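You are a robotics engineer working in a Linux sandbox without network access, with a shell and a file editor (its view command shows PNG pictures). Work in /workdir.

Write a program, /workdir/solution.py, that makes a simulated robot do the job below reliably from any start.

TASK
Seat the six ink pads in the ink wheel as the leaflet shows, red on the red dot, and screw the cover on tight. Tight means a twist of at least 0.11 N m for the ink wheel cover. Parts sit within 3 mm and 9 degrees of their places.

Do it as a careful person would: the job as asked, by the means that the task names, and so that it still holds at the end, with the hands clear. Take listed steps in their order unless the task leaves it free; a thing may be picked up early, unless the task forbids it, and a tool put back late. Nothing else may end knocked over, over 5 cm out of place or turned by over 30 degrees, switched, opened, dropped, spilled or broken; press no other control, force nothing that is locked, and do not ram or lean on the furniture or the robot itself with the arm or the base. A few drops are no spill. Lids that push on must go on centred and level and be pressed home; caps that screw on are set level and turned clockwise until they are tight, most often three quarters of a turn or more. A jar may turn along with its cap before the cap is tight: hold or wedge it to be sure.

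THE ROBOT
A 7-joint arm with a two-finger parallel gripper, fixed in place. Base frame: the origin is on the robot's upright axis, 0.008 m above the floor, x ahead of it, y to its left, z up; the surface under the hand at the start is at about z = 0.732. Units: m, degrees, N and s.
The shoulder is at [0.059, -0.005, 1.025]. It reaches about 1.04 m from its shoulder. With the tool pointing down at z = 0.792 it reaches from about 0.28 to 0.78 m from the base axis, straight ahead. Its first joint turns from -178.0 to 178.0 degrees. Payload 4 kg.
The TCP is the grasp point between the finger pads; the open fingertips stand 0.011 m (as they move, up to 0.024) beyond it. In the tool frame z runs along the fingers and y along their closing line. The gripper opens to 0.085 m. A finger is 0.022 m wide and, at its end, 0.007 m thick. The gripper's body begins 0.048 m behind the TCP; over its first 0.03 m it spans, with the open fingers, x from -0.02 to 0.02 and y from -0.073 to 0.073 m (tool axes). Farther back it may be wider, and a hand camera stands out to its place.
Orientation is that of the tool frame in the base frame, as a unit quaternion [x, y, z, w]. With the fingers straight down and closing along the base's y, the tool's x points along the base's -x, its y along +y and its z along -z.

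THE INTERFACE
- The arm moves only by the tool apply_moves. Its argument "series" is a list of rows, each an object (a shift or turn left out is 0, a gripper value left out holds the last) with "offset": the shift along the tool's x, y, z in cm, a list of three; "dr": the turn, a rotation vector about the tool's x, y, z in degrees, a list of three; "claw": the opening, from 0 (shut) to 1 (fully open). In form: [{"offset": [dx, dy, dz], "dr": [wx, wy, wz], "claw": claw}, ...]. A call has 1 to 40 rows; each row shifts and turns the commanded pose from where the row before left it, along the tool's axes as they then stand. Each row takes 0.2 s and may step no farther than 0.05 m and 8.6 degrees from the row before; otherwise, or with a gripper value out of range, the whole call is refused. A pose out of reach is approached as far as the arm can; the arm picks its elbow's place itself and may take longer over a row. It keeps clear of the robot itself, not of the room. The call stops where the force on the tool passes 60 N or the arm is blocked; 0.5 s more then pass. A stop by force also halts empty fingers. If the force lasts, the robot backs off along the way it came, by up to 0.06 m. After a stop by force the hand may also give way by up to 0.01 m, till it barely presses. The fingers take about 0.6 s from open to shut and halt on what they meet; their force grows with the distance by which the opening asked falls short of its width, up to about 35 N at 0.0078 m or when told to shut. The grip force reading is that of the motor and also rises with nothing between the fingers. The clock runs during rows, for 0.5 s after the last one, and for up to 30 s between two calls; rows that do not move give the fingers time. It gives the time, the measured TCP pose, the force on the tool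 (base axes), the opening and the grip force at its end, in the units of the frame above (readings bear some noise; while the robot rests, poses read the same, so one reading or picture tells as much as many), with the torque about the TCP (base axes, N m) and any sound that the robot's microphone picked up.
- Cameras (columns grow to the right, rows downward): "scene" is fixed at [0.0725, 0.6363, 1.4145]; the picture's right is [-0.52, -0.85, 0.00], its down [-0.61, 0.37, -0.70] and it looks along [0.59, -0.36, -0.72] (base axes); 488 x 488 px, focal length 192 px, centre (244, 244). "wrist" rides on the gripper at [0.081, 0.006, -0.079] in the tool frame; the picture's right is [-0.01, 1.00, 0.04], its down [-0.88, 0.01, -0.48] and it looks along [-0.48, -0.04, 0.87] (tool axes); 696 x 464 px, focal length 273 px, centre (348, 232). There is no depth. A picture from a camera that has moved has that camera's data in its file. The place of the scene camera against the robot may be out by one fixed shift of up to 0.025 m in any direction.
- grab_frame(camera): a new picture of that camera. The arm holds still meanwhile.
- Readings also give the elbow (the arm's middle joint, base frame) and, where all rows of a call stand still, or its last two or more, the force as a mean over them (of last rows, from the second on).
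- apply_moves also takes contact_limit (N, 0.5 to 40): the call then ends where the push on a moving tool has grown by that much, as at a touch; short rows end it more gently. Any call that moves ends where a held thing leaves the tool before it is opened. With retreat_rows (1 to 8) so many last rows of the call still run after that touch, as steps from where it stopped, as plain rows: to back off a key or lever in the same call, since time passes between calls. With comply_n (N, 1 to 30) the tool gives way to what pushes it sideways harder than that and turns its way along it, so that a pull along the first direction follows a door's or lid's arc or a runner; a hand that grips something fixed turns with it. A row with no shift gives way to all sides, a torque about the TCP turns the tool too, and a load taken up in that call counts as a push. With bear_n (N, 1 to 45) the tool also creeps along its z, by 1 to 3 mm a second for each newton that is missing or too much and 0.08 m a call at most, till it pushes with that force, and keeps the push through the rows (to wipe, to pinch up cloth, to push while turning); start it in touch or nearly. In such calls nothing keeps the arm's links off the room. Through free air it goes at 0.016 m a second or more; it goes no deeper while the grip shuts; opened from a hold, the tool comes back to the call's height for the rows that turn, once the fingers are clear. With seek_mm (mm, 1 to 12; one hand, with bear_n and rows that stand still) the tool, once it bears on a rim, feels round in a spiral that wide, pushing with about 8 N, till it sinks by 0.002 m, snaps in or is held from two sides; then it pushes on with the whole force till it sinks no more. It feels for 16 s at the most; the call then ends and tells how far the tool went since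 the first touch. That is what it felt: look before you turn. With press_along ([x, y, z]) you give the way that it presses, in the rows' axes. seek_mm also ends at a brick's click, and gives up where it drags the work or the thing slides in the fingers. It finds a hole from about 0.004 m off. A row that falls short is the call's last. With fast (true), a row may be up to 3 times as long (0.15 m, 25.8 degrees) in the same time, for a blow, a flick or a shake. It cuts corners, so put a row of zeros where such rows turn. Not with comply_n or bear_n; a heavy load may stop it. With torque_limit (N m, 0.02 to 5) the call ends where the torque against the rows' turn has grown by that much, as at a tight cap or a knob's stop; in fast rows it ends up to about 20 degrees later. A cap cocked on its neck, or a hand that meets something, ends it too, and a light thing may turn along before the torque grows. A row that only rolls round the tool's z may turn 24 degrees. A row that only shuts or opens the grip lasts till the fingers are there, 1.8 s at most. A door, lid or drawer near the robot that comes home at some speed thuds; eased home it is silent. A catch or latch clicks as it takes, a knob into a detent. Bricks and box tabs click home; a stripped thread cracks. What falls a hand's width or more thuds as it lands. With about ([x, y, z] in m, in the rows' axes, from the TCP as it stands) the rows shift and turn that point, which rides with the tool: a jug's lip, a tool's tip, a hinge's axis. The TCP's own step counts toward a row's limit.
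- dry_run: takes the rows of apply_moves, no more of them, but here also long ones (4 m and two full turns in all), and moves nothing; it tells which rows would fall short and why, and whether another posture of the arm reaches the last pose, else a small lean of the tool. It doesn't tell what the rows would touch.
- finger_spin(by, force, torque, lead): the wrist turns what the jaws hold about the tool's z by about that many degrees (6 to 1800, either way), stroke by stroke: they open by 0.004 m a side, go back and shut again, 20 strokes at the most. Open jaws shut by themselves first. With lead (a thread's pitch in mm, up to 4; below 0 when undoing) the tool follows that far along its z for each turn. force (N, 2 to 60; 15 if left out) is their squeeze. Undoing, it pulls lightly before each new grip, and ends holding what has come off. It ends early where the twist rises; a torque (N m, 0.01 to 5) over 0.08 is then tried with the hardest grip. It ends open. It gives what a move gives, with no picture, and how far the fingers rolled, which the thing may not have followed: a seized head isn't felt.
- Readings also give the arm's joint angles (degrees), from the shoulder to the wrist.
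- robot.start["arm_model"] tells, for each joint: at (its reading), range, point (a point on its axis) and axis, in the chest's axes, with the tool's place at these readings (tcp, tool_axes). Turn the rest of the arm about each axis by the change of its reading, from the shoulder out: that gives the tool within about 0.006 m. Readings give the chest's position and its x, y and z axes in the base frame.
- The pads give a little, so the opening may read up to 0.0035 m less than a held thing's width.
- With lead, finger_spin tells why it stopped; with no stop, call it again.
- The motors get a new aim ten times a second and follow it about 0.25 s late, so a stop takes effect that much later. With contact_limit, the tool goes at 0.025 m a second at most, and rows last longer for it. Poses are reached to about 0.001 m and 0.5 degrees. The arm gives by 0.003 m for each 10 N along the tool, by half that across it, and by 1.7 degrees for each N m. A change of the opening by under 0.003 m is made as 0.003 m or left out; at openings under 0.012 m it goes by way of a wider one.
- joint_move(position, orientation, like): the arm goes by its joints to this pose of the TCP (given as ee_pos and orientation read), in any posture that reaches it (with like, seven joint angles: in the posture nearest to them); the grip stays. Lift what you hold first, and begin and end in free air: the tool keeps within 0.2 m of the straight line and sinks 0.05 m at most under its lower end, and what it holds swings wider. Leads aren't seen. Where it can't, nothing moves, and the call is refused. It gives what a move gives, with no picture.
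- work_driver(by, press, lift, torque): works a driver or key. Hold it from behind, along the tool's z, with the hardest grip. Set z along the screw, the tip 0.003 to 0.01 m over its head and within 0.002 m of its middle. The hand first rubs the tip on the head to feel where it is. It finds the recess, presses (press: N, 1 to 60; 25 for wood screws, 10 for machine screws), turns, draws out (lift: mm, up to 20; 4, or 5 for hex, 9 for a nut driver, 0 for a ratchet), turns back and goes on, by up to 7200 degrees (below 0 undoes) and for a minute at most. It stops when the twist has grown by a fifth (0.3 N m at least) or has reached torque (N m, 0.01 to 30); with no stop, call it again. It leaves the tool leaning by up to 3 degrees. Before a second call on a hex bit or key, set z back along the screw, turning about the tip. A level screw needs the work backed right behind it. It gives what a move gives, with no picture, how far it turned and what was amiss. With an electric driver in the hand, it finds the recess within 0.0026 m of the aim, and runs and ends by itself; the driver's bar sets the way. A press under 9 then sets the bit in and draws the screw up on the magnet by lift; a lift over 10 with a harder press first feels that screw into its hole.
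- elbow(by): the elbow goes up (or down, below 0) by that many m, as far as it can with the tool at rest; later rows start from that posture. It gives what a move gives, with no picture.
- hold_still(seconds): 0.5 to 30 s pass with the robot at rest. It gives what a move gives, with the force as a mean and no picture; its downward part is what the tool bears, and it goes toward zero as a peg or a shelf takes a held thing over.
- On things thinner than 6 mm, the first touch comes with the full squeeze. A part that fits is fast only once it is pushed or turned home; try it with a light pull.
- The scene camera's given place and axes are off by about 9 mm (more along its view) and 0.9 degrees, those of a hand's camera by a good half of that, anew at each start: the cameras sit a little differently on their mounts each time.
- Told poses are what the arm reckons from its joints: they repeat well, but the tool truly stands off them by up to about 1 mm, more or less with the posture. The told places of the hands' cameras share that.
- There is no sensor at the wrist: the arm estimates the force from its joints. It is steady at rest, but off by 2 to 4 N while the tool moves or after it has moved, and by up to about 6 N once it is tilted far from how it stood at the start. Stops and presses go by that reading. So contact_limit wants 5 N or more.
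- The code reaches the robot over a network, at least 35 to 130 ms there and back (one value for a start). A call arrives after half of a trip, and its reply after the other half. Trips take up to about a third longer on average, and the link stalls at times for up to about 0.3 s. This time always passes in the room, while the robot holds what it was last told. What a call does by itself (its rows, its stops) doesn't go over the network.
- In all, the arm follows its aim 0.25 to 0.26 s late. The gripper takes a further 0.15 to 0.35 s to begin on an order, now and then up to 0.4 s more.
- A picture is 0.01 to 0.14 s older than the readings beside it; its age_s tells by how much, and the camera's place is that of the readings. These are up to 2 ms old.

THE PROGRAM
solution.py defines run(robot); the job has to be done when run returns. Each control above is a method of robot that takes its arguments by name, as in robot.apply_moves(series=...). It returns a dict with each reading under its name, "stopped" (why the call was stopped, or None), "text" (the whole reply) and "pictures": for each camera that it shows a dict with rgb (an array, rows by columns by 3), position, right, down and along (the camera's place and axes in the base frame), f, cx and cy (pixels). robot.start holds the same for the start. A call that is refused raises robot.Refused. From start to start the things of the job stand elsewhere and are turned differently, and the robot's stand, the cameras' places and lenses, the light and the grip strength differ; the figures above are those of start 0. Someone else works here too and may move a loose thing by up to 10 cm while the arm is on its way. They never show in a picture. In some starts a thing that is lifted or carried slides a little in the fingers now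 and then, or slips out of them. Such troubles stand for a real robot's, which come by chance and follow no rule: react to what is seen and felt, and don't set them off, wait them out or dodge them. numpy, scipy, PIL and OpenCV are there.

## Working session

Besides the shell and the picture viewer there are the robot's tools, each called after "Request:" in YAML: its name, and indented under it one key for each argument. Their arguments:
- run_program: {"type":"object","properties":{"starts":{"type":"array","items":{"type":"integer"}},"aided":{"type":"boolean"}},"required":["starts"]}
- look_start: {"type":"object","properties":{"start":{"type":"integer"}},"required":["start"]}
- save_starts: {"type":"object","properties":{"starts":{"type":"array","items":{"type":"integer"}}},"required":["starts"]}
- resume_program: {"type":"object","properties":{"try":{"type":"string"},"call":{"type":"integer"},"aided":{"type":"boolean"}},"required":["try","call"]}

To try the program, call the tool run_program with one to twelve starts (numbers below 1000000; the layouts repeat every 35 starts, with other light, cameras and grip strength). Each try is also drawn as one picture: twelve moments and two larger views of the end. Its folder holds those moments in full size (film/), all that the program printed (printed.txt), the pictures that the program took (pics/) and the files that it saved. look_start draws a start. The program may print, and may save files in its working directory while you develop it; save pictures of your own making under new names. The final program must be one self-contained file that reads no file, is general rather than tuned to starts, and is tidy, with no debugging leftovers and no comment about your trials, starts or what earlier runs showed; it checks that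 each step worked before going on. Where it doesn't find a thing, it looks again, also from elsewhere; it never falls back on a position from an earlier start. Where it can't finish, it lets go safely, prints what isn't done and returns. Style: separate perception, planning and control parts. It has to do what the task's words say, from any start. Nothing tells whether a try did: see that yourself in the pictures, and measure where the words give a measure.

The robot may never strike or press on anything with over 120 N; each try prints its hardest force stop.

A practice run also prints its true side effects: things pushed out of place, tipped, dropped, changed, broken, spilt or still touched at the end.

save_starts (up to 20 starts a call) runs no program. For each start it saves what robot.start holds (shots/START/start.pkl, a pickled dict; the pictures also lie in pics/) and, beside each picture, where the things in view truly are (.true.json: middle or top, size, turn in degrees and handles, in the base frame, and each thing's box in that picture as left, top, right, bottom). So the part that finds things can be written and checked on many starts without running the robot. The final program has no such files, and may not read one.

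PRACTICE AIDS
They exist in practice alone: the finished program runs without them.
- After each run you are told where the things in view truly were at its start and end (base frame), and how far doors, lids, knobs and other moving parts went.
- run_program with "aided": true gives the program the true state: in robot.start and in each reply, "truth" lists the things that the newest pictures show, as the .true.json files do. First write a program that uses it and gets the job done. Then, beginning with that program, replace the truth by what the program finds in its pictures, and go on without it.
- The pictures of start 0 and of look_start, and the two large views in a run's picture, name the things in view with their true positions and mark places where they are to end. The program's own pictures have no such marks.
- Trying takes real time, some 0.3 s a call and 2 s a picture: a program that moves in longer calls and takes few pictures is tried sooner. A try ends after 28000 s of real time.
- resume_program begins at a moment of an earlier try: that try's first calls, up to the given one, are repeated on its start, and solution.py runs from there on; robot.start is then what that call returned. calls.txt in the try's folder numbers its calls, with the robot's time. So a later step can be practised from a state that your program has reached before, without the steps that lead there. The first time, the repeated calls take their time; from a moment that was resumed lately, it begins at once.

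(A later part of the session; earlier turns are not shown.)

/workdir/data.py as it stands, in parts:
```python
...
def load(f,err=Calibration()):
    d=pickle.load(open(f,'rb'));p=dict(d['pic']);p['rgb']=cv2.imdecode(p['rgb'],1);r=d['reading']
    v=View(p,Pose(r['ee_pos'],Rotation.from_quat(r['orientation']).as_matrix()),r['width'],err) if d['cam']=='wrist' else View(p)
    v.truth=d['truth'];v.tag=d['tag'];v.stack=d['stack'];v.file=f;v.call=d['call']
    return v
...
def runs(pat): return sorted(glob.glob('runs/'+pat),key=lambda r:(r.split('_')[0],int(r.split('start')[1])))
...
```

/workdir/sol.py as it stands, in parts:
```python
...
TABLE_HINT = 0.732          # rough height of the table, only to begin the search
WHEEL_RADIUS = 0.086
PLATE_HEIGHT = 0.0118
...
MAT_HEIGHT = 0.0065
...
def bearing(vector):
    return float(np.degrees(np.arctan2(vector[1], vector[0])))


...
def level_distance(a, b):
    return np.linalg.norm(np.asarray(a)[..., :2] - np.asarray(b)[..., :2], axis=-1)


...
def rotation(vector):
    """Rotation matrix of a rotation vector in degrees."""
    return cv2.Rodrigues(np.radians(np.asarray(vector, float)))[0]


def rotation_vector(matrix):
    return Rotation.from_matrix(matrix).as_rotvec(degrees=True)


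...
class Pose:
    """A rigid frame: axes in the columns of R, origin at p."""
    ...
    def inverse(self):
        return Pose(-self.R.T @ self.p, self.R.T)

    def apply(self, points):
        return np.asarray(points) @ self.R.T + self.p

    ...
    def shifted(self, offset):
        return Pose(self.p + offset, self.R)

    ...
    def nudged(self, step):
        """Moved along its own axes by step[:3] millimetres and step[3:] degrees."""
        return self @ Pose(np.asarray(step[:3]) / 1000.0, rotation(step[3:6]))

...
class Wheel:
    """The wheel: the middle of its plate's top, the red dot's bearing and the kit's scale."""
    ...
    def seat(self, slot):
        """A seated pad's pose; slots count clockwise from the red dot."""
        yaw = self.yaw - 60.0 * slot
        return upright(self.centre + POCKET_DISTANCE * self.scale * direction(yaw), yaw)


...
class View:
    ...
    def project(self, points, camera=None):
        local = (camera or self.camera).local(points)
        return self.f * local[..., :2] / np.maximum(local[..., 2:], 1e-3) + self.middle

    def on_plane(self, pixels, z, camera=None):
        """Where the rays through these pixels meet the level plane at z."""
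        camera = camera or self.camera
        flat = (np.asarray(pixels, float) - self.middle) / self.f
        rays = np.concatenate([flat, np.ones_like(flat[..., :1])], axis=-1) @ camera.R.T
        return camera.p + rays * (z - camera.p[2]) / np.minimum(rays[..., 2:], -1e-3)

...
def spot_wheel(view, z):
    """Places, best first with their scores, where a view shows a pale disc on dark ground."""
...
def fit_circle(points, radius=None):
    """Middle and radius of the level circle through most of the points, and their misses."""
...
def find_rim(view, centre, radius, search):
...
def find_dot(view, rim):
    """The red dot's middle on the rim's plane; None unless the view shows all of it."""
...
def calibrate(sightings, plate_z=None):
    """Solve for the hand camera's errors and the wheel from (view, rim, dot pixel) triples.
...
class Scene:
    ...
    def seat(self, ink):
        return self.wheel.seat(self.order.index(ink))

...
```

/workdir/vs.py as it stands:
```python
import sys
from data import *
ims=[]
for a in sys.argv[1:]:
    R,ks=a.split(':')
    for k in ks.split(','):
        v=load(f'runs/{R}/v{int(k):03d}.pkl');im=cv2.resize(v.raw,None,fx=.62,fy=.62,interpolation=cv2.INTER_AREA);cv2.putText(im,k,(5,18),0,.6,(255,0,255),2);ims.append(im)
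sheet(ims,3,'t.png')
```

View /workdir/t.png

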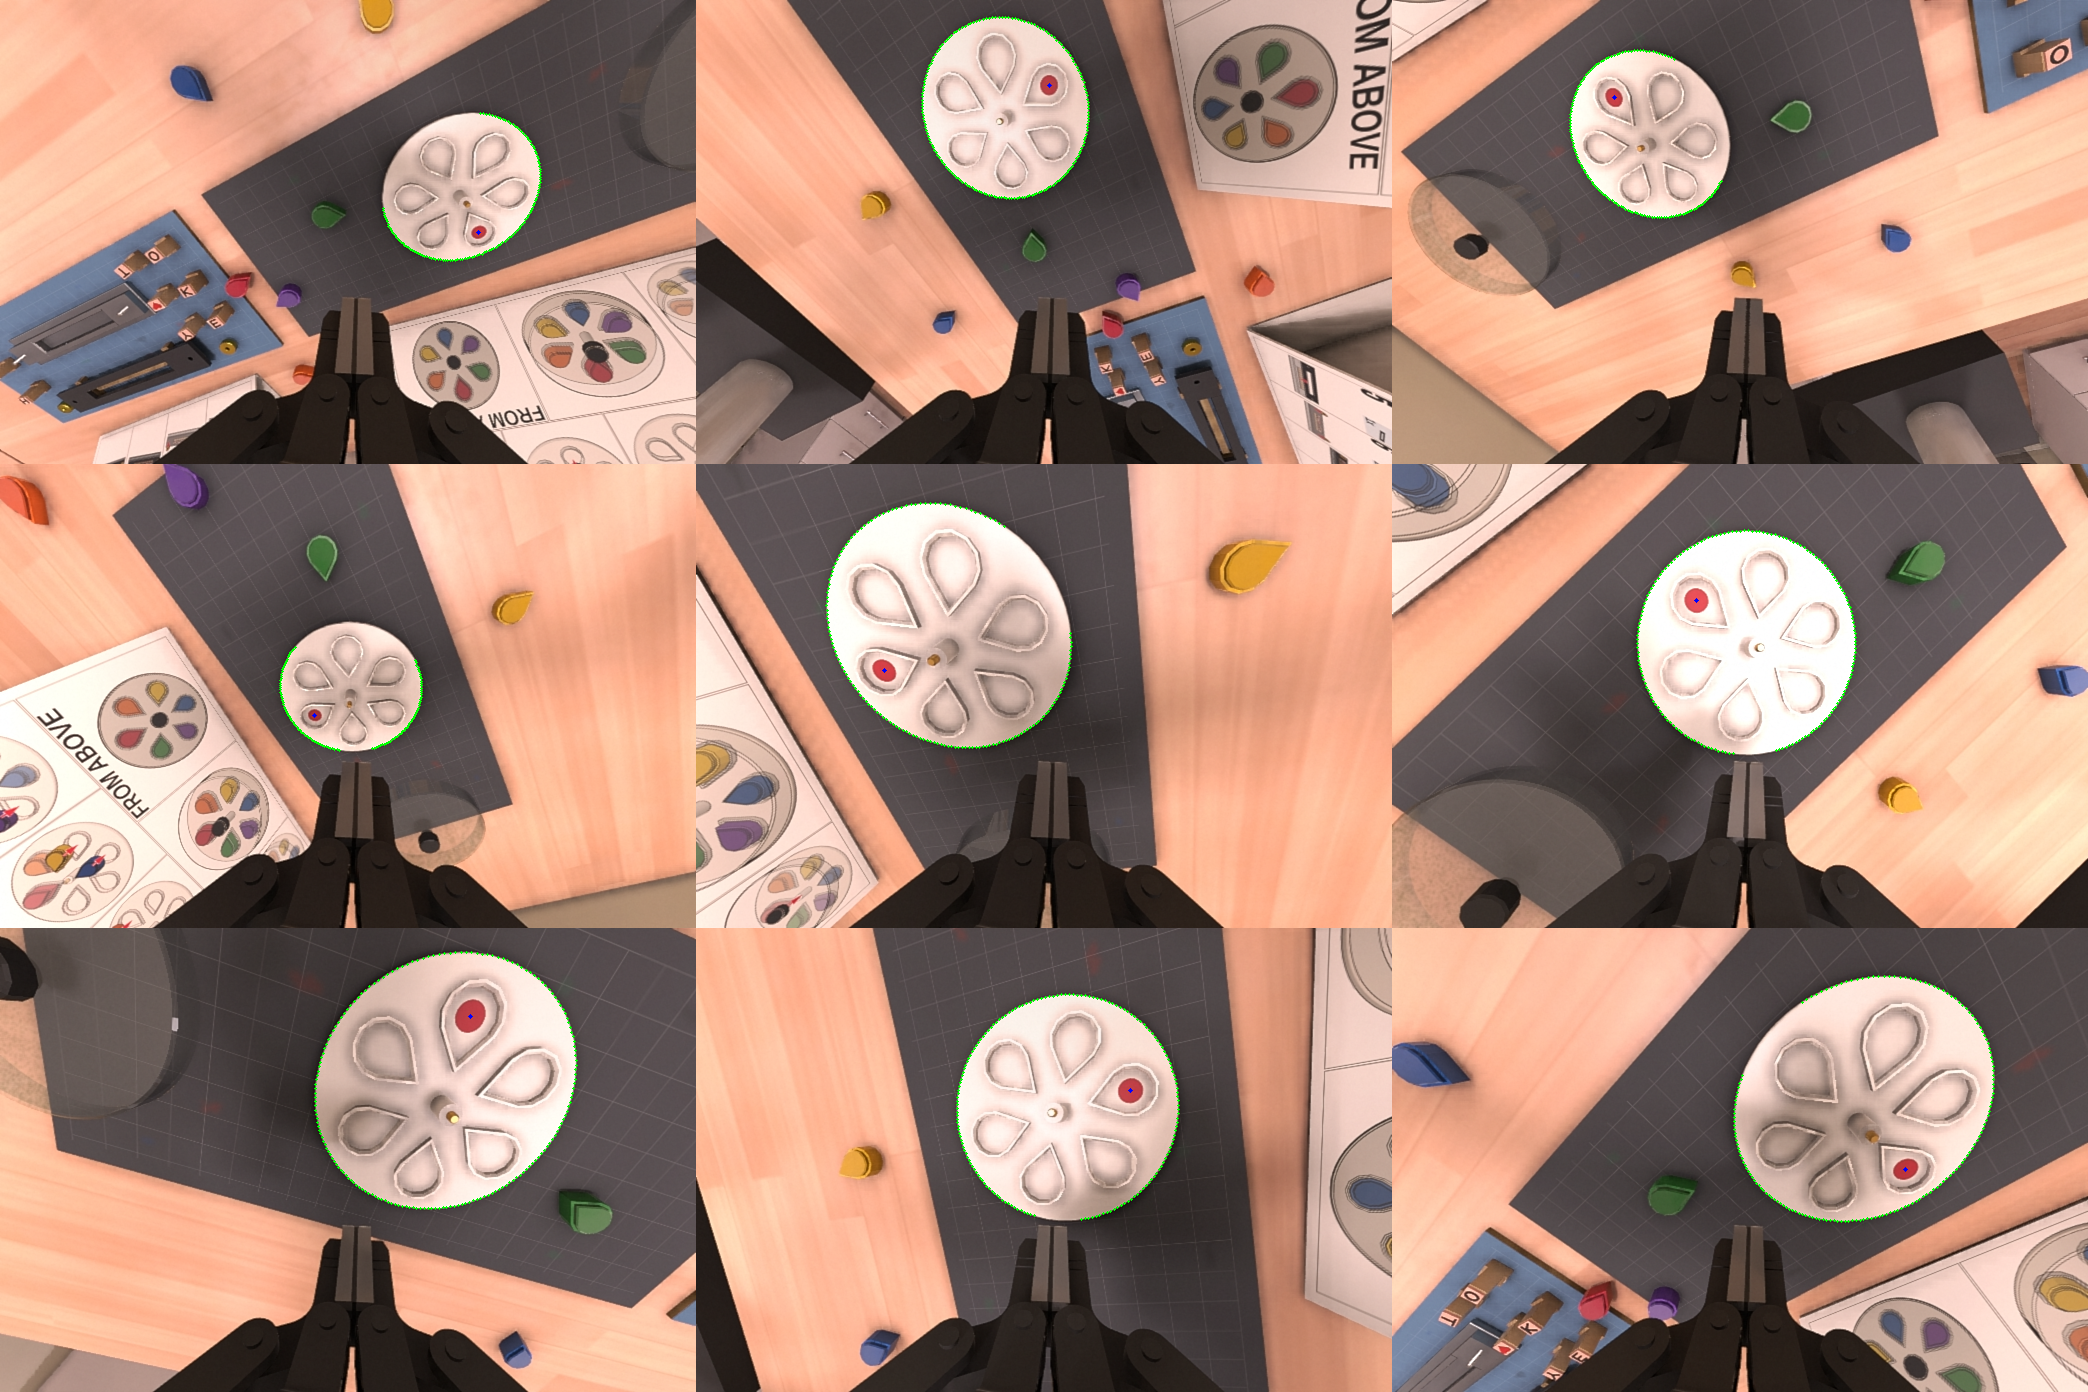

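```bash
cd /workdir && cat > cal_eval.py <<'EOF'
from data import *
import sys
from multiprocessing import Pool
z=TABLE_HINT + MAT_HEIGHT + PLATE_HEIGHT + 0.006
def sightings(R):
    M=[l.split() for l in open(R+'/moves.txt') if ' PIC ' in l]
    ks=[int(m[2]) for m in M if len(m)>3 and 'sight_wheel' in m[3]][:9]
    S=[]
    for k in ks:
        v=load(R+'/v%03d.pkl'%k);v.k=k
        for _,c in spot_wheel(v,z):
            rim=find_rim(v,c,WHEEL_RADIUS,.022);dot=rim and find_dot(v,rim)
            if dot is not None: S.append((v,rim,v.project(dot)));break
    return S
def work(R):
    S=sightings(R);cal,w,worst=calibrate(S);o=[]
    for v,rim,dot in S:
        cam=v.told.nudged(cal.mount_error)
        c,r,m=fit_circle(v.on_plane(rim.pixels,w.centre[2],cam))
        o.append(np.r_[v.k,1000*(c-w.centre)[:2],1000*(r-w.radius),1000*(v.on_plane(dot,w.centre[2],cam)-w.seat(0).p)[:2]])
    return R,worst,np.array(o)
if __name__=='__main__':
    cv2.setNumThreads(1)
    O=Pool(2).map(work,runs(sys.argv[1]),1)
    print(sorted((round(float(w),2),R[5:]) for R,w,o in O))
    for R,w,o in sorted(O,key=lambda o:-o[1])[:3]: print(R);print(o.round(1))
EOF
python3 cal_eval.py '01[4569]*'; sed -n 4,24p runs/019_start37/moves.txt | grep -v PIC | cut -c1-150
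```

```text
[(0.36, '015_start12'), (0.38, '016_start10'), (0.38, '016_start26'), (0.38, '019_start69'), (0.39, '016_start17'), (0.4, '014_start13'), (0.4, '016_start27'), (0.41, '015_start10'), (0.41, '016_start24'), (0.42, '015_start16'), (0.42, '016_start21'), (0.42, '019_start40'), (0.43, '014_start20'), (0.43, '016_start22'), (0.43, '019_start52'), (0.43, '019_start68'), (0.44, '016_start19'), (0.44, '019_start41'), (0.45, '016_start23'), (0.46, '015_start6'), (0.47, '015_start14'), (0.47, '015_start3'), (0.47, '019_start36'), (0.48, '019_start38'), (0.49, '015_start5'), (0.5, '014_start2'), (0.5, '015_start4'), (0.5, '016_start1'), (0.51, '015_start11'), (0.52, '015_start1'), (0.52, '016_start18'), (0.54, '016_start25'), (0.58, '015_start15'), (0.58, '015_start7'), (0.58, '019_start35'), (0.59, '014_start9'), (0.6, '019_start65'), (0.85, '019_start42'), (0.89, '019_start39'), (1.93, '019_start37')]
runs/019_start37
[[ 3.  -0.1  0.7  1.1  0.5  0.6]
 [ 4.   0.1  0.1  0.8  0.2  0.4]
 [ 5.   0.3  0.5  0.9  0.8  0.8]
 [ 6.   0.2  1.3  1.1  0.6  1.6]
 [ 7.  -0.3 -0.1  0.1  0.  -0.2]
 [ 8.  -0.3 -0.4  0.3 -0.2 -0.6]
 [ 9.  -0.1  0.1  0.3 -0.2 -0.2]
 [10.  -0.1 -0.5  0.8  0.  -0.6]
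 [11.  -1.3 -1.5  0.6 -0.7 -1.8]]
runs/019_start39
[[ 3.   0.   0.2  0.2  0.1  0.2]
 [ 4.   0.   0.2  0.2 -0.2  0.1]
 [ 5.  -0.  -0.   0.3 -0.1  0.3]
 [ 6.   0.   0.7  0.3  0.1  0.9]
 [ 7.  -0.3 -0.1  0.2  0.1  0. ]
 [ 8.   0.2 -0.   0.4  0.2 -0.3]
 [ 9.   0.2 -0.   0.1  0.  -0.4]
 [10.  -0.1 -0.2 -0.1 -0.4 -0.3]
 [11.  -0.  -0.5 -0.1  0.2 -0.5]]
runs/019_start42
[[ 3.  -0.   0.2 -0.3 -0.1  0.1]
 [ 4.   0.4  0.1 -0.2 -0.2  0.1]
 [ 5.  -0.2 -0.7 -0.1 -0.3 -0.6]
 [ 6.   0.4  0.  -0.   0.4  0.2]
 [ 7.   0.2 -0.1  0.4  0.8 -0. ]
 [ 8.  -0.1  0.2  0.3 -0.3  0. ]
 [10.  -0.3  0.  -0.6 -0.7  0. ]
 [11.  -0.3  0.2 -0.4 -0.2  0.1]]
4 joint_ {} t 4.8 [0.5064, 0.0558, 1.057] F [-0.4, -0.4, 0.4] Tz 0.03 w 0.0 q [6, 20, -2, 81, 0, 80, 119]   order<swing_to<seek_wheel<measure_wheel<g<
6 apply_ {'series': 6} t 7.0 [0.5919, 0.019, 0.9765] F [0.3, -0.9, 0.3] Tz -0.03 w 0.0 q [-1, 34, -5, 73, 3, 74, 140]   order<follow<glide<go<travel<l
8 apply_ {'series': 14} t 10.8 [0.664, 0.0169, 0.9762] F [-0.2, 0.1, 0.9] Tz -0.04 w 0.0 q [8, 44, 16, 54, -11, 83, 60]   order<follow<glide<go<travel
10 apply_ {'series': 14} t 14.5 [0.5673, 0.0367, 0.9763] F [0.2, -0.2, 2.0] Tz 0.0 w 0.0 q [26, 33, 38, 80, -20, 74, -23]   order<follow<glide<go<trav
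12 apply_ {'series': 14} t 18.3 [0.6211, 0.06, 0.9767] F [-0.8, 0.1, 2.1] Tz 0.02 w 0.0 q [32, 46, 58, 67, -38, 86, -106]   order<follow<glide<go<trav
14 elbow {'by': 0.3} t 20.5 [0.6209, 0.0597, 0.9766] F [0.0, -0.7, 1.8] Tz -0.04 w 0.0 q [20, 39, 30, 66, -19, 79, -118] out of reach, approached as f
15 apply_ {'series': 7} t 22.5 [0.603, 0.1515, 0.8645] F [0.3, -0.6, 1.6] Tz 0.09 w 0.0 q [29, 45, 24, 76, -19, 62, -112]   order<follow<glide<go<trav
17 apply_ {'series': 10} t 25.4 [0.6335, 0.1612, 0.8692] F [0.5, -0.2, 1.7] Tz -0.05 w 0.0 q [34, 52, 19, 63, 5, 71, -74]   order<follow<glide<go<trav
19 apply_ {'series': 10} t 28.4 [0.6113, 0.1415, 0.8654] F [0.8, 0.5, 1.3] Tz -0.08 w 0.0 q [12, 44, -5, 74, 5, 61, -8]   order<follow<glide<go<travel
21 apply_ {'series': 11} t 31.6 [0.6541, 0.0322, 0.8693] F [-3.2, 0.9, -0.2] Tz -0.21 w 0.0 q [-20, 55, -32, 62, 6, 71, 67]   order<follow<glide<go<tr
23 apply_ {'series': 10} t 34.6 [0.624, 0.0322, 0.8654] F [0.0, -0.1, 0.5] Tz -0.03 w 0.0 q [-15, 49, -36, 74, 30, 66, 106]   order<follow<glide<go<tr
```

```bash
cd /workdir && cat > t.py <<'EOF'
from cal_eval import *
def cal(S,use):
    view,rim,dot=S[0]
    yaw=bearing(view.on_plane(dot,rim.centre[2])-rim.centre)
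    first=np.r_[np.zeros(6),1000*rim.centre,yaw,100*rim.radius/WHEEL_RADIUS,0,np.zeros(6)]
    def und(v,p,x):
        q=(p-v.middle-x[14:16])/v.f
        return v.middle+v.f*q*(1+x[12]/100+x[13]/100*(q**2).sum(-1,keepdims=True))
    def mis(x):
        w=Wheel(x[6:9]/1000,x[9],x[10]/100);z=w.centre[2]
        T=Pose(w.centre,rotation((x[16],x[17],0)))@Pose(-w.centre)
        for v,rim,dot in S:
            cam=T@v.told.nudged(x[:6])
            e=v.on_plane(und(v,rim.pixels-x[11]*rim.outward,x),z,cam)
            yield 1000*(level_distance(e,w.centre)-w.radius),1000*(v.on_plane(und(v,dot,x),z,cam)-w.seat(0).p)[:2]
    def res(x):
        parts=[np.r_[np.sign(e)*.3*np.sqrt(2*np.hypot(1,e/.3)-2),4*d] for e,d in mis(x)]
        return np.concatenate(parts+[x[:3]/4,x[3:6]/.5,[x[11]/.5],x[12:]/np.array(use)])
    r=least_squares(res,first);x=r.x
    print(np.round(r.cost,1),r.nfev,r.status,x[:6].round(1),x[6:12].round(1),x[12:].round(2),max(max(np.percentile(abs(e),80),np.linalg.norm(d)) for e,d in mis(x)).round(2))
e=1e-3
for R in ['019_start37','019_start39','019_start42','019_start40']:
    S=sightings('runs/'+R);print(R,S[0][0].f)
    for use in [(e,e,e,e,e,e),(5,e,e,e,e,e),(e,5,e,e,e,e),(5,5,e,e,e,e),(e,e,9,9,e,e),(e,e,e,e,1,1),(5,5,9,9,1,1)]: cal(S,use)
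EOF
python3 t.py
```

```text
019_start37 282.4
215.8 13 2 [-0.5 -2.9  5.4 -1.   1.1 -0. ] [658.2  99.2 756.4   0.3  91.2   0.8] [-0. -0.  0.  0. -0. -0.] 1.93
141.2 10 2 [-0.3 -2.3 -0.4 -0.8  1.   0.2] [658.   98.7 756.1   0.1  92.1  -0.1] [-2.77 -0.    0.    0.   -0.    0.  ] 1.79
214.4 12 2 [-0.5 -2.7  4.7 -1.   1.1 -0. ] [658.2  99.2 756.6   0.3  91.3   0.7] [-0.   -0.52  0.    0.   -0.   -0.  ] 1.89
136.5 10 2 [-0.3 -2.1 -1.5 -0.8  1.   0.2] [658.   98.7 756.4   0.2  92.3  -0.3] [-2.81 -0.68  0.    0.   -0.    0.  ] 1.72
182.0 13 2 [ 0.2 -2.5  4.9 -1.7  1.2 -0. ] [658.1  99.  756.5   0.4  90.9   0.7] [-0.    0.    1.44  4.64 -0.   -0.  ] 1.58
212.7 12 2 [-0.3 -3.   5.5 -1.   1.  -0. ] [658.2  98.9 756.5   0.6  91.2   0.7] [-0.   -0.    0.    0.   -0.55 -0.03] 1.94
106.2 10 2 [ 0.4 -2.3  0.1 -2.   0.8  0.2] [657.8  98.6 755.9   0.1  91.7  -0.1] [-2.62  0.72 -0.05  6.58 -0.07  0.27] 1.25
019_start39 273.4
58.8 9 2 [ 1.6  2.9 -2.2  0.   0.   0.4] [621.4 265.2 759.4  -5.7  95.6   0.2] [-0. -0.  0.  0.  0.  0.] 0.89
55.1 10 2 [ 1.8  3.  -3.2  0.  -0.   0.4] [621.4 265.1 759.4  -5.7  95.7   0. ] [-0.52 -0.    0.    0.    0.    0.  ] 0.93
58.8 9 2 [ 1.7  2.9 -2.2  0.   0.   0.4] [621.4 265.2 759.4  -5.7  95.6   0.2] [-0.   -0.02  0.    0.    0.    0.  ] 0.89
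54.9 9 2 [ 1.8  3.  -3.4  0.  -0.   0.4] [621.4 265.1 759.4  -5.7  95.8  -0. ] [-0.54 -0.11  0.    0.    0.    0.  ] 0.91
52.2 10 2 [ 1.9  2.9 -2.3 -0.3  0.1  0.4] [621.4 265.1 759.4  -5.7  95.5   0.2] [-0.    0.    0.69  1.6   0.    0.  ] 0.68
55.4 11 2 [ 1.5  3.  -2.3  0.   0.   0.4] [621.3 265.4 759.3  -5.9  95.6   0.2] [-0.   -0.    0.    0.    0.37  0.18] 0.83
39.3 10 2 [ 1.9  2.9 -2.4 -0.4  0.2  0.4] [621.2 265.2 759.1  -6.   95.6   0. ] [-0.49  0.8   1.48  2.46  0.27  0.37] 0.55
019_start42 285.2
83.9 14 2 [-0.9 -0.7  6.3  0.3 -0.4 -0.4] [689.  -37.5 762.3   7.3 102.8  -0.2] [ 0. -0.  0. -0.  0.  0.] 0.85
83.8 14 2 [-1.  -0.7  6.6  0.3 -0.4 -0.4] [689.  -37.5 762.3   7.3 102.8  -0.2] [ 0.1 -0.   0.  -0.   0.   0. ] 0.83
83.8 14 2 [-0.9 -0.6  6.3  0.3 -0.4 -0.4] [689.  -37.5 762.3   7.3 102.8  -0.3] [ 0.   -0.07  0.   -0.    0.    0.  ] 0.83
83.8 14 2 [-0.9 -0.7  6.5  0.3 -0.4 -0.4] [689.  -37.5 762.3   7.3 102.8  -0.2] [ 0.09 -0.06  0.   -0.    0.    0.  ] 0.82
74.2 13 2 [-0.7 -0.7  6.4  0.5 -0.1 -0.4] [689.  -37.4 762.4   7.4 102.9  -0.2] [ 0.   -0.    1.48 -1.66  0.    0.  ] 0.7
80.4 15 2 [-1.  -0.7  6.1  0.2 -0.3 -0.4] [688.9 -37.2 762.4   7.  102.9  -0.2] [ 0.   -0.    0.   -0.    0.39  0.27] 0.74
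70.5 11 2 [-0.7 -0.6  5.9  0.6 -0.2 -0.4] [688.9 -37.2 762.5   7.1 103.   -0.2] [-0.02 -0.16  1.25 -2.    0.32  0.26] 0.67
019_start40 295.1
16.5 9 2 [-3.5 -0.4  0.4 -0.3 -0.   0.5] [689.5 174.4 760.2  15.9  95.2   0.2] [-0.  0.  0.  0. -0. -0.] 0.42
16.5 9 2 [-3.5 -0.4  0.4 -0.3 -0.   0.5] [689.5 174.4 760.2  15.9  95.2   0.2] [-0.  0.  0.  0. -0. -0.] 0.42
16.4 9 2 [-3.5 -0.4  0.5 -0.3 -0.   0.5] [689.5 174.4 760.2  15.9  95.2   0.2] [ 0.    0.05  0.    0.   -0.   -0.  ] 0.42
16.4 9 2 [-3.5 -0.4  0.5 -0.3 -0.   0.5] [689.5 174.4 760.2  15.9  95.1   0.2] [ 0.02  0.06  0.    0.   -0.   -0.  ] 0.42
16.3 9 2 [-3.4 -0.4  0.4 -0.3  0.   0.5] [689.5 174.4 760.2  15.9  95.1   0.2] [ 0.    0.    0.16  0.16 -0.   -0.  ] 0.42
16.0 9 2 [-3.4 -0.4  0.4 -0.3 -0.   0.5] [689.5 174.3 760.2  16.   95.2   0.2] [ 0.    0.    0.    0.   -0.14 -0.06] 0.43
15.4 10 2 [-3.4 -0.5  0.8 -0.4 -0.   0.5] [689.5 174.3 760.2  16.   95.1   0.2] [ 0.08  0.17  0.12  0.53 -0.16 -0.04] 0.38
```

```bash
cd /workdir && cat > t1.py <<'EOF'
from cal_eval import *
R='runs/019_start37'
M=[l.split() for l in open(R+'/moves.txt') if ' PIC ' in l]
ks=[int(m[2]) for m in M if len(m)>3 and 'sight_wheel' in m[3]]
S=[]
for k in ks:
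    v=load(R+'/v%03d.pkl'%k);v.k=k;d=pickle.load(open(v.file,'rb'));v.q=d['reading']['joint angles'];v.age=d['pic'].get('age_s')
    rim=find_rim(v,np.array([.658,.098,z]),WHEEL_RADIUS,.022);dot=rim and find_dot(v,rim)
    S.append((v,rim,v.project(dot)))
print(d['pic'].keys())
cal,w,worst=calibrate(S[:9])
for i in np.argsort(np.arange(len(S))%9,kind='stable'):
    v,rim,dot=S[i]
    cam=v.told.nudged(cal.mount_error)
    c,r,m=fit_circle(v.on_plane(rim.pixels,w.centre[2],cam))
    m_=v.tool.inverse()@v.told
    print(v.k,np.r_[1000*(c-w.centre)[:2],1000*(r-w.radius),1000*np.std(m),1000*(v.on_plane(dot,w.centre[2],cam)-w.seat(0).p)[:2]].round(1),np.round(v.q).astype(int),v.age,(1000*m_.p).round(1),rotation_vector(m_.R).round(1))
EOF
python3 t1.py
```

```text
dict_keys(['position', 'right', 'down', 'along', 'f', 'cx', 'cy', 'age_s', 'rgb'])
3 [-0.1  0.7  1.1  0.2  0.5  0.6] [ -1  34  -5  73   3  74 140] 0.116 [ 83.4  -1.7 -74.4] [-17.  -21.6  86.7]
15 [-0.1  0.8  1.1  0.2  0.4  0.7] [  1  35  -2  70   1  75 142] 0.111 [ 83.5  -1.6 -74.2] [-17.  -21.6  86.6]
27 [0.2 0.9 1.1 0.2 0.8 0.8] [  1  35  -2  70   1  75 142] 0.13 [ 83.3  -1.3 -74.3] [-17.  -21.6  86.8]
39 [-0.   0.8  1.2  0.2  0.6  0.7] [  1  35  -2  71   1  74 142] 0.112 [ 83.6  -1.5 -74.7] [-17.  -21.6  86.7]
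51 [0.  0.7 1.1 0.2 0.6 0.7] [  1  35  -2  71   1  74 142] 0.104 [ 83.5  -1.6 -74.4] [-17.1 -21.6  86.7]
4 [0.1 0.1 0.8 0.1 0.2 0.4] [  8  44  16  54 -11  83  60] 0.125 [ 83.1  -1.6 -74.5] [-16.7 -21.7  86.6]
16 [0.6 0.  0.8 0.1 0.6 0.3] [  8  46  18  50 -13  85  60] 0.11 [ 83.1  -1.5 -74.6] [-16.7 -21.5  86.7]
28 [0.2 0.1 0.8 0.1 0.2 0.3] [  8  46  18  50 -13  85  60] 0.116 [ 83.1  -1.8 -74.4] [-16.8 -21.6  86.6]
40 [0.2 0.1 0.8 0.1 0.2 0.3] [  9  46  18  51 -13  84  60] 0.121 [ 83.3  -1.6 -74.5] [-16.7 -21.6  86.6]
52 [0.2 0.2 0.8 0.1 0.2 0.4] [  8  46  18  50 -13  85  60] 0.103 [ 83.3  -1.7 -74.2] [-16.8 -21.7  86.6]
5 [0.3 0.5 1.  0.1 0.8 0.8] [ 26  33  38  80 -20  74 -23] 0.111 [ 83.5  -1.4 -74.7] [-16.8 -21.8  86.7]
17 [0.2 0.7 0.9 0.1 0.6 1.1] [ 27  35  41  77 -23  76 -21] 0.132 [ 83.2  -1.9 -74.3] [-16.9 -21.8  86.6]
29 [0.2 0.7 0.9 0.1 0.5 1.1] [ 27  35  42  78 -24  76 -21] 0.102 [ 83.2  -1.9 -74. ] [-16.9 -21.8  86.5]
41 [0.1 0.6 0.9 0.1 0.4 0.9] [ 27  35  41  78 -23  76 -21] 0.107 [ 83.3  -1.5 -74.3] [-16.8 -21.9  86.6]
53 [0.4 0.4 0.9 0.1 0.7 0.8] [ 27  35  41  78 -23  75 -21] 0.116 [ 83.5  -1.4 -74.2] [-16.9 -21.9  86.7]
6 [0.2 1.3 1.1 0.2 0.7 1.6] [  32   46   58   67  -38   86 -106] 0.11 [ 83.2  -1.5 -74.4] [-17.  -21.8  86.6]
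18 [0.3 1.2 1.  0.2 0.8 1.5] [  31   48   59   63  -39   88 -107] 0.112 [ 83.2  -1.8 -74.3] [-17.1 -21.9  86.5]
30 [-0.   1.3  1.1  0.2  0.5  1.6] [  31   48   59   63  -40   88 -106] 0.111 [ 83.5  -1.7 -74.2] [-17.1 -21.7  86.6]
42 [0.2 1.4 1.1 0.2 0.6 1.6] [  31   48   59   63  -39   88 -107] 0.13 [ 83.4  -1.6 -74.2] [-17.1 -21.8  86.6]
54 [0.2 1.4 1.1 0.2 0.7 1.8] [  31   48   59   63  -39   88 -107] 0.105 [ 83.1  -1.6 -74.3] [-17.1 -21.8  86.6]
7 [-0.3 -0.1  0.1  0.1  0.  -0.2] [  29   45   24   76  -19   62 -112] 0.105 [ 83.2  -1.6 -74.2] [-17.1 -21.8  86.7]
19 [-0.2 -0.2  0.3  0.1  0.2 -0.4] [  22   44   11   76   -9   60 -120] 0.125 [ 83.4  -1.5 -74.5] [-17.1 -21.9  86.6]
31 [-0.2  0.3  0.3  0.1  0.2  0.1] [  27   45   22   76  -17   62 -114] 0.125 [ 83.1  -1.4 -74.2] [-17.1 -21.8  86.6]
43 [-0.4 -0.2  0.2  0.1  0.  -0.4] [  22   44   11   76   -9   61 -120] 0.106 [ 83.3  -1.4 -74.3] [-17.1 -22.   86.6]
55 [-0.4 -0.4  0.2  0.1 -0.1 -0.6] [  21   44   11   76   -8   61 -120] 0.128 [ 83.3  -1.6 -74.3] [-17.  -21.8  86.7]
8 [-0.3 -0.4  0.3  0.1 -0.2 -0.6] [ 34  52  19  63   5  71 -74] 0.111 [ 83.3  -1.5 -74.5] [-16.8 -21.9  86.7]
20 [-0.3 -0.6  0.3  0.1 -0.2 -0.8] [ 28  52   7  62  15  72 -80] 0.121 [ 83.4  -1.5 -74.7] [-16.9 -21.9  86.6]
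32 [-0.4 -0.6  0.3  0.1 -0.3 -0.8] [ 33  52  17  63   7  70 -75] 0.121 [ 83.3  -1.4 -74.2] [-16.9 -21.9  86.7]
44 [-0.5 -0.7  0.3  0.1 -0.4 -0.9] [ 29  52   7  62  14  72 -80] 0.102 [ 83.3  -1.4 -74.3] [-16.9 -21.9  86.7]
56 [-0.3 -0.7  0.3  0.1 -0.2 -0.8] [ 28  51   7  63  15  71 -80] 0.124 [ 83.5  -1.4 -74.3] [-16.8 -22.   86.6]
9 [-0.1  0.1  0.3  0.1 -0.2 -0.2] [12 44 -5 74  5 61 -8] 0.117 [ 83.1  -1.7 -74.3] [-16.7 -21.8  86.6]
21 [-0.2 -0.4  0.4  0.1 -0.2 -0.7] [  4  46 -19  75  15  62 -16] 0.117 [ 83.4  -1.5 -74.4] [-16.8 -21.7  86.7]
33 [ 0.  -0.4  0.4  0.1 -0.  -0.6] [10 45 -8 75  6 61 -9] 0.117 [ 83.5  -1.2 -74.6] [-16.8 -21.8  86.6]
45 [ 0.4  0.2  0.5  0.1  0.5 -0.1] [  5  46 -18  74  15  62 -15] 0.121 [ 84.   -1.8 -74.6] [-16.7 -21.8  86.7]
57 [-0.2 -0.3  0.4  0.1 -0.3 -0.7] [  5  46 -18  74  15  62 -16] 0.117 [ 83.3  -1.5 -74.5] [-16.8 -21.9  86.7]
10 [-0.1 -0.5  0.8  0.1  0.  -0.6] [-20  55 -32  62   6  71  67] 0.11 [ 83.3  -1.6 -74.5] [-16.8 -21.6  86.5]
22 [-0.3 -0.9  0.8  0.1 -0.2 -1. ] [-24  58 -43  62  16  71  62] 0.113 [ 83.6  -1.5 -74.4] [-16.8 -21.7  86.7]
34 [ 0.1 -0.7  0.8  0.1  0.2 -0.8] [-21  56 -32  62   7  70  67] 0.107 [ 83.4  -1.5 -74.6] [-16.9 -21.6  86.6]
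46 [-0.4 -0.9  0.7  0.1 -0.3 -1. ] [-24  59 -43  62  17  72  61] 0.108 [ 83.4  -1.5 -74.2] [-16.9 -21.7  86.6]
58 [-0.2 -0.8  0.7  0.1 -0.1 -0.9] [-24  58 -42  62  16  72  62] 0.11 [ 83.3  -1.6 -74.3] [-16.8 -21.6  86.5]
11 [-1.3 -1.5  0.6  0.2 -0.7 -1.8] [-15  49 -36  74  30  66 106] 0.103 [ 83.3  -1.8 -74.6] [-16.9 -21.5  86.6]
23 [-1.6 -1.8  0.5  0.2 -1.2 -2.1] [-20  53 -48  75  39  69 100] 0.106 [ 83.5  -1.3 -74.1] [-16.9 -21.6  86.7]
35 [-1.6 -1.6  0.5  0.2 -1.2 -1.9] [-16  50 -37  75  30  66 105] 0.126 [ 83.5  -1.9 -74.2] [-17.  -21.6  86.6]
47 [-1.6 -1.7  0.6  0.2 -1.1 -2. ] [-20  53 -47  75  39  69 100] 0.104 [ 83.4  -1.3 -74.4] [-16.9 -21.7  86.7]
59 [-1.6 -1.9  0.5  0.2 -1.1 -2.2] [-20  53 -48  75  39  69  99] 0.116 [ 83.3  -1.2 -74.3] [-16.9 -21.6  86.8]
```

```bash
cd /workdir && cat > t.py <<'EOF'
from cal_eval import *
def cal(S,use,base='cam'):
    view,rim,dot=S[0]
    yaw=bearing(view.on_plane(dot,rim.centre[2])-rim.centre)
    first=np.r_[np.zeros(6),1000*rim.centre,yaw,100*rim.radius/WHEEL_RADIUS,0,np.zeros(7)]
    Ms=[v.tool.inverse()@v.told for v,_,_ in S];Mm=Pose(np.mean([m.p for m in Ms],0),Rotation.from_matrix([m.R for m in Ms]).mean().as_matrix())
    def und(v,p,x):
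        q=(p-v.middle-x[14:16])/v.f
        return v.middle+v.f*q*(1+x[12]/100+x[13]/100*(q**2).sum(-1,keepdims=True))
    def mis(x):
        w=Wheel(x[6:9]/1000,x[9],x[10]/100);z=w.centre[2]
        for v,rim,dot in S:
            cam=(v.told if base=='cam' else v.tool@Mm).nudged(x[:6]);cam=Pose(cam.p,rotation(x[16:19])@cam.R)
            e=v.on_plane(und(v,rim.pixels-x[11]*rim.outward,x),z,cam)
            yield 1000*(level_distance(e,w.centre)-w.radius),1000*(v.on_plane(und(v,dot,x),z,cam)-w.seat(0).p)[:2]
    def res(x):
        parts=[np.r_[np.sign(e)*.3*np.sqrt(2*np.hypot(1,e/.3)-2),4*d] for e,d in mis(x)]
        return np.concatenate(parts+[x[:3]/4,x[3:6]/.5,[x[11]/.5],x[12:]/np.array(use)])
    r=least_squares(res,first);x=r.x
    print(base,np.round(r.cost,1),x[:6].round(1),x[6:12].round(1),x[12:].round(2),max(max(np.percentile(abs(e),80),np.linalg.norm(d)) for e,d in mis(x)).round(2))
    return np.array([np.r_[1000*(m.p-Mm.p),rotation_vector(Mm.R.T@m.R)] for m in Ms]).std(0)
e=1e-3
for R in ['019_start37','019_start39','019_start42','019_start40']:
    S=sightings('runs/'+R);print(R,S[0][0].f)
    for use in [(e,e,e,e,e,e,e),(e,e,e,e,1,1,1),(5,5,9,9,1,1,1)]: cal(S,use)
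    print(cal(S,(e,)*7,'tool').round(2))
EOF
python3 t.py
```

```text
019_start37 282.4
cam 215.8 [-0.5 -2.9  5.4 -1.   1.1 -0. ] [658.2  99.2 756.4   0.3  91.2   0.8] [-0. -0.  0.  0. -0.  0.  0.] 1.93
cam 70.2 [ 0.7 -3.2  3.6 -1.1  0.7  0.2] [657.7  95.2 756.3   0.8  92.7  -0. ] [-0.    0.   -0.    0.   -0.81  0.09  0.25] 0.99
cam 58.8 [ 0.9 -3.2  2.7 -1.7  0.5  0.3] [657.5  95.9 756.1   0.5  92.4  -0.1] [-0.79  0.73 -0.58  3.32 -0.65  0.12  0.25] 0.81
tool 179.9 [-0.1 -3.2  5.5 -1.1  1.   0. ] [658.   98.5 756.3   0.3  91.3   0.7] [-0. -0.  0.  0. -0.  0.  0.] 2.01
[0.13 0.1  0.16 0.11 0.11 0.07]
019_start39 273.4
cam 58.8 [ 1.6  2.9 -2.2  0.   0.   0.4] [621.4 265.2 759.4  -5.7  95.6   0.2] [-0. -0.  0.  0. -0. -0. -0.] 0.89
cam 42.7 [ 1.6  2.9 -2.7  0.   0.1  0.2] [621.7 264.3 759.6  -5.5  95.8   0.1] [-0.    0.    0.    0.   -0.19 -0.08 -0.18] 0.59
cam 36.9 [ 1.8  2.7 -1.7 -0.4  0.2  0.3] [621.5 264.4 759.3  -5.7  95.5   0.2] [ 0.02  0.78  1.04  2.03 -0.16 -0.02 -0.15] 0.48
tool 47.9 [ 1.4  2.6 -2.  -0.1  0.1  0.5] [621.6 265.1 759.5  -5.8  95.4   0.2] [ 0. -0.  0.  0. -0. -0. -0.] 0.78
[0.22 0.23 0.2  0.06 0.08 0.05]
019_start42 285.2
cam 83.9 [-0.9 -0.7  6.3  0.3 -0.4 -0.4] [689.  -37.5 762.3   7.3 102.8  -0.2] [ 0. -0.  0. -0.  0.  0. -0.] 0.85
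cam 67.2 [-1.2 -0.8  6.8  0.3 -0.3 -0.3] [688.  -36.5 762.1   6.9 102.6  -0.1] [-0.   -0.    0.   -0.    0.24  0.22 -0.07] 0.66
cam 54.2 [-0.6 -0.7  6.9  0.1 -0.1 -0.2] [687.9 -36.  761.9   6.9 102.5  -0.1] [-0.17  0.36  2.13  0.85  0.33  0.22  0.02] 0.74
tool 106.9 [-0.8 -0.8  7.   0.3 -0.4 -0.3] [689.  -37.1 762.    7.1 102.7  -0.2] [-0. -0.  0. -0. -0.  0. -0.] 1.06
[0.15 0.14 0.13 0.08 0.07 0.03]
019_start40 295.1
cam 16.5 [-3.5 -0.4  0.4 -0.3 -0.   0.5] [689.5 174.4 760.2  15.9  95.2   0.2] [-0.  0.  0.  0. -0. -0. -0.] 0.42
cam 12.9 [-3.6 -0.3  0.3 -0.3  0.1  0.4] [689.8 174.3 760.3  16.   95.2   0.2] [ 0.    0.    0.   -0.   -0.04 -0.06 -0.13] 0.39
cam 12.8 [-3.6 -0.4  0.4 -0.2  0.1  0.4] [689.8 174.2 760.3  16.   95.2   0.2] [ 0.08 -0.01  0.11 -0.18 -0.05 -0.06 -0.13] 0.39
tool 19.1 [-3.7 -0.4  0.3 -0.3  0.   0.5] [689.9 174.3 760.4  16.   95.1   0.2] [-0.  0.  0.  0. -0.  0.  0.] 0.55
[0.12 0.17 0.14 0.07 0.07 0.04]
```

```bash
cd /workdir && cat > t.py <<'EOF'
from cal_eval import *
st=pickle.load(open(glob.glob('shots/*/start.pkl')[0],'rb'));m=st['arm_model']
def axes(r):
    T=Pose(r['chest position'],np.array(r['chest axes']).T);o=[]
    for q,at,p,a in zip(r['joint angles'],m['at'],m['point'],m['axis']):
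        o.append((T.apply(p),T.R@a));T=T@Pose(p,rotation(np.array(a)*(q-at)))@Pose(-np.array(p))
    return np.array(o),T.apply(m['tcp'])
def cal(S,mode,sig=.15):
    view,rim,dot=S[0]
    yaw=bearing(view.on_plane(dot,rim.centre[2])-rim.centre)
    first=np.r_[np.zeros(6),1000*rim.centre,yaw,100*rim.radius/WHEEL_RADIUS,0,np.zeros(7)]
    for v,_,_ in S:
        A,tcp=axes(pickle.load(open(v.file,'rb'))['reading']);v.Jr=A[:,1].T;v.Jp=np.cross(A[:,1],v.tool.p-A[:,0]).T*np.pi/180
    def mis(x):
        w=Wheel(x[6:9]/1000,x[9],x[10]/100);z=w.centre[2]
        for v,rim,dot in S:
            cam=v.told.nudged(x[:6])
            if mode=='full': cam=Pose(v.tool.p,rotation(v.Jr@x[12:]))@Pose(-v.tool.p)@cam
            if mode!='none': cam=cam.shifted(v.Jp@x[12:])
            e=v.on_plane(rim.pixels-x[11]*rim.outward,z,cam)
            yield 1000*(level_distance(e,w.centre)-w.radius),1000*(v.on_plane(dot,z,cam)-w.seat(0).p)[:2]
    def res(x):
        parts=[np.r_[np.sign(e)*.3*np.sqrt(2*np.hypot(1,e/.3)-2),4*d] for e,d in mis(x)]
        return np.concatenate(parts+[x[:3]/4,x[3:6]/.5,[x[11]/.5],x[12:]/sig])
    r=least_squares(res,first);x=r.x
    print(mode,np.round(r.cost,1),x[:6].round(1),x[6:12].round(1),x[12:].round(2),max(max(np.percentile(abs(e),80),np.linalg.norm(d)) for e,d in mis(x)).round(2),'tcp err',(1000*S[6][0].Jp@x[12:]).round(1))
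for R in ['019_start37','019_start39','019_start42','019_start40','019_start65','019_start35']:
    S=sightings('runs/'+R);print(R,S[0][0].f)
    for mode in('none','pos','full'): cal(S,mode)
EOF
python3 t.py
```

```text
019_start37 282.4
none 215.8 [-0.5 -2.9  5.4 -1.   1.1 -0. ] [658.2  99.2 756.4   0.3  91.2   0.8] [0. 0. 0. 0. 0. 0. 0.] 1.93 tcp err [0. 0. 0.]
pos 56.1 [ 1.5 -3.3  6.1 -1.   0.6  0.2] [661.1  96.5 756.5  -0.1  91.9   0.5] [-0.09 -0.31  0.    0.17  0.35 -0.6  -0.  ] 0.57 tcp err [ 3.3 -1.7  2.2]
full 27.1 [ 1.1 -2.2  4.  -0.9  0.7  0.2] [658.   96.6 755.8   0.3  92.1   0.3] [-0.    0.01 -0.05  0.18  0.36 -0.19  0.01] 0.43 tcp err [-0.1 -1.3 -1. ]
019_start39 273.4
none 58.8 [ 1.6  2.9 -2.2  0.   0.   0.4] [621.4 265.2 759.4  -5.7  95.6   0.2] [0. 0. 0. 0. 0. 0. 0.] 0.89 tcp err [0. 0. 0.]
pos 21.6 [ 1.4  2.7 -2.3  0.   0.1  0.2] [621.2 267.3 758.8  -5.5  96.   -0. ] [ 0.09  0.02 -0.11  0.01  0.   -0.17  0.  ] 0.39 tcp err [-0.4  2.2 -0. ]
full 23.6 [ 1.7  2.8 -2.3  0.   0.   0.3] [621.5 266.2 758.7  -5.6  95.9   0.1] [ 0.    0.05 -0.08  0.01  0.01 -0.11 -0.02] 0.35 tcp err [-0.1  0.9 -0.4]
019_start42 285.2
none 83.9 [-0.9 -0.7  6.3  0.3 -0.4 -0.4] [689.  -37.5 762.3   7.3 102.8  -0.2] [0. 0. 0. 0. 0. 0. 0.] 0.85 tcp err [0. 0. 0.]
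pos 26.2 [-1.6 -0.5  4.5  0.2 -0.2 -0.7] [687.2 -35.  764.4   7.6 102.9  -0.2] [-0.03 -0.04 -0.33 -0.09  0.13  0.44  0.  ] 0.43 tcp err [-1.3  2.5  1.5]
full 16.0 [-1.3 -0.9  5.9  0.2 -0.3 -0.5] [688.6 -34.7 763.3   7.6 102.6  -0. ] [-0.   -0.05 -0.24 -0.08  0.03  0.15  0.03] 0.35 tcp err [0.2 1.9 1.4]
019_start40 295.1
none 16.5 [-3.5 -0.4  0.4 -0.3 -0.   0.5] [689.5 174.4 760.2  15.9  95.2   0.2] [0. 0. 0. 0. 0. 0. 0.] 0.42 tcp err [0. 0. 0.]
pos 14.1 [-3.7 -0.5  0.7 -0.3  0.1  0.4] [689.5 175.9 759.7  16.   95.1   0.2] [ 0.16  0.03  0.04 -0.02 -0.   -0.06 -0.  ] 0.4 tcp err [-0.1  1.4 -0.2]
full 14.9 [-3.5 -0.6  0.7 -0.3  0.   0.5] [690.1 174.2 760.1  15.9  95.2   0.2] [-0.   -0.01  0.04 -0.02 -0.02 -0.03 -0.03] 0.46 tcp err [ 0.4 -0.1  0.2]
019_start65 290.4
none 34.0 [  6.9  -3.7 -14.4   0.1  -0.3   0.3] [586.1 183.5 762.8  -0.5  94.9   0.1] [0. 0. 0. 0. 0. 0. 0.] 0.6 tcp err [0. 0. 0.]
pos 26.2 [  7.1  -3.3 -14.3   0.1  -0.4   0.4] [586.5 181.8 762.3  -0.6  94.8   0.2] [-0.1   0.05  0.08  0.02  0.03 -0.03  0.01] 0.44 tcp err [ 0.5 -1.6 -0.7]
full 25.1 [  6.8  -3.6 -14.3   0.1  -0.3   0.3] [586.3 182.8 763.1  -0.5  95.    0.1] [ 0.   -0.09  0.06  0.08  0.02 -0.05 -0.05] 0.47 tcp err [ 0.1 -0.6  0.4]
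019_start35 293.9
none 41.9 [ 4.4  1.6 -4.3 -0.1 -0.2 -0.3] [625.7 203.6 749.5  -5.2 103.1   0.5] [0. 0. 0. 0. 0. 0. 0.] 0.58 tcp err [0. 0. 0.]
pos 21.3 [ 4.1  1.4 -5.1 -0.1 -0.2 -0.3] [624.  204.7 751.7  -5.1 103.1   0.4] [ 0.08 -0.18 -0.09  0.13 -0.01  0.14 -0.  ] 0.36 tcp err [-1.7  0.9  1.3]
full 16.5 [ 4.2  1.9 -5.1 -0.1 -0.2 -0.3] [623.9 203.7 750.   -5.2 102.9   0.5] [ 0.    0.03 -0.06  0.07 -0.    0.09  0.  ] 0.35 tcp err [-1.3  0.  -0.6]
```

```bash
cd /workdir; grep PIC runs/019_start38/moves.txt | sed -n 36,70p | awk '{print $3,$4}' | cut -c1-50 | sed 's/look<look_from<//' | tr '\n' ' '; python3 vs.py 019_start38:36,37,38,39,40,41,42,43,44
```

```text
35 look<pick<put_on_wheel<seat_pad<attempt<fill_wh 36 look<pick<put_on_wheel<seat_pad<attempt<fill_wh 37 look_closely<locate<g<seat_pad<a 38 look_closely<locate<g<seat_pad<a 39 look_closely<locate<g<seat_pad<a 40 look_over<search<g<locate<g<seat 41 look_over<search<g<locate<g<seat 42 look_over<search<g<locate<g<seat 43 look_over<search<g<locate<g<seat 44 look_over<search<g<locate<g<seat 45 look_over<search<g<locate<g<seat 46 look_over<search<g<locate<g<seat 47 look_over<search<g<locate<g<seat 48 look_over<search<g<locate<g<seat 49 look_over<search<g<locate<g<seat 50 look_over<search<g<locate<g<seat 51 look_over<search<g<locate<g<seat 52 look_over<search<g<locate<g<seat 53 look_over<search<g<locate<g<seat 54 look_over<search<g<locate<g<seat 55 look_over<search<g<locate<g<seat 56 look_over<search<g<locate<g<seat 57 look_over<search<g<locate<g<seat 58 look_over<search<g<locate<g<seat 59 look_over<search<g<locate<g<seat 60 look_over<search<g<locate<g<seat 61 look_over<search<g<locate<g<seat 62 look_over<search<g<locate<g<seat 63 look_over<search<g<locate<g<seat 64 look_over<search<g<locate<g<seat 65 look_over<search<g<locate<g<seat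 66 look_over<search<g<locate<g<seat 67 look_over<search<g<locate<g<seat 68 look_closely<locate<g<seat_pad<a 69 look_closely<locate<g<seat_pad<a 
```

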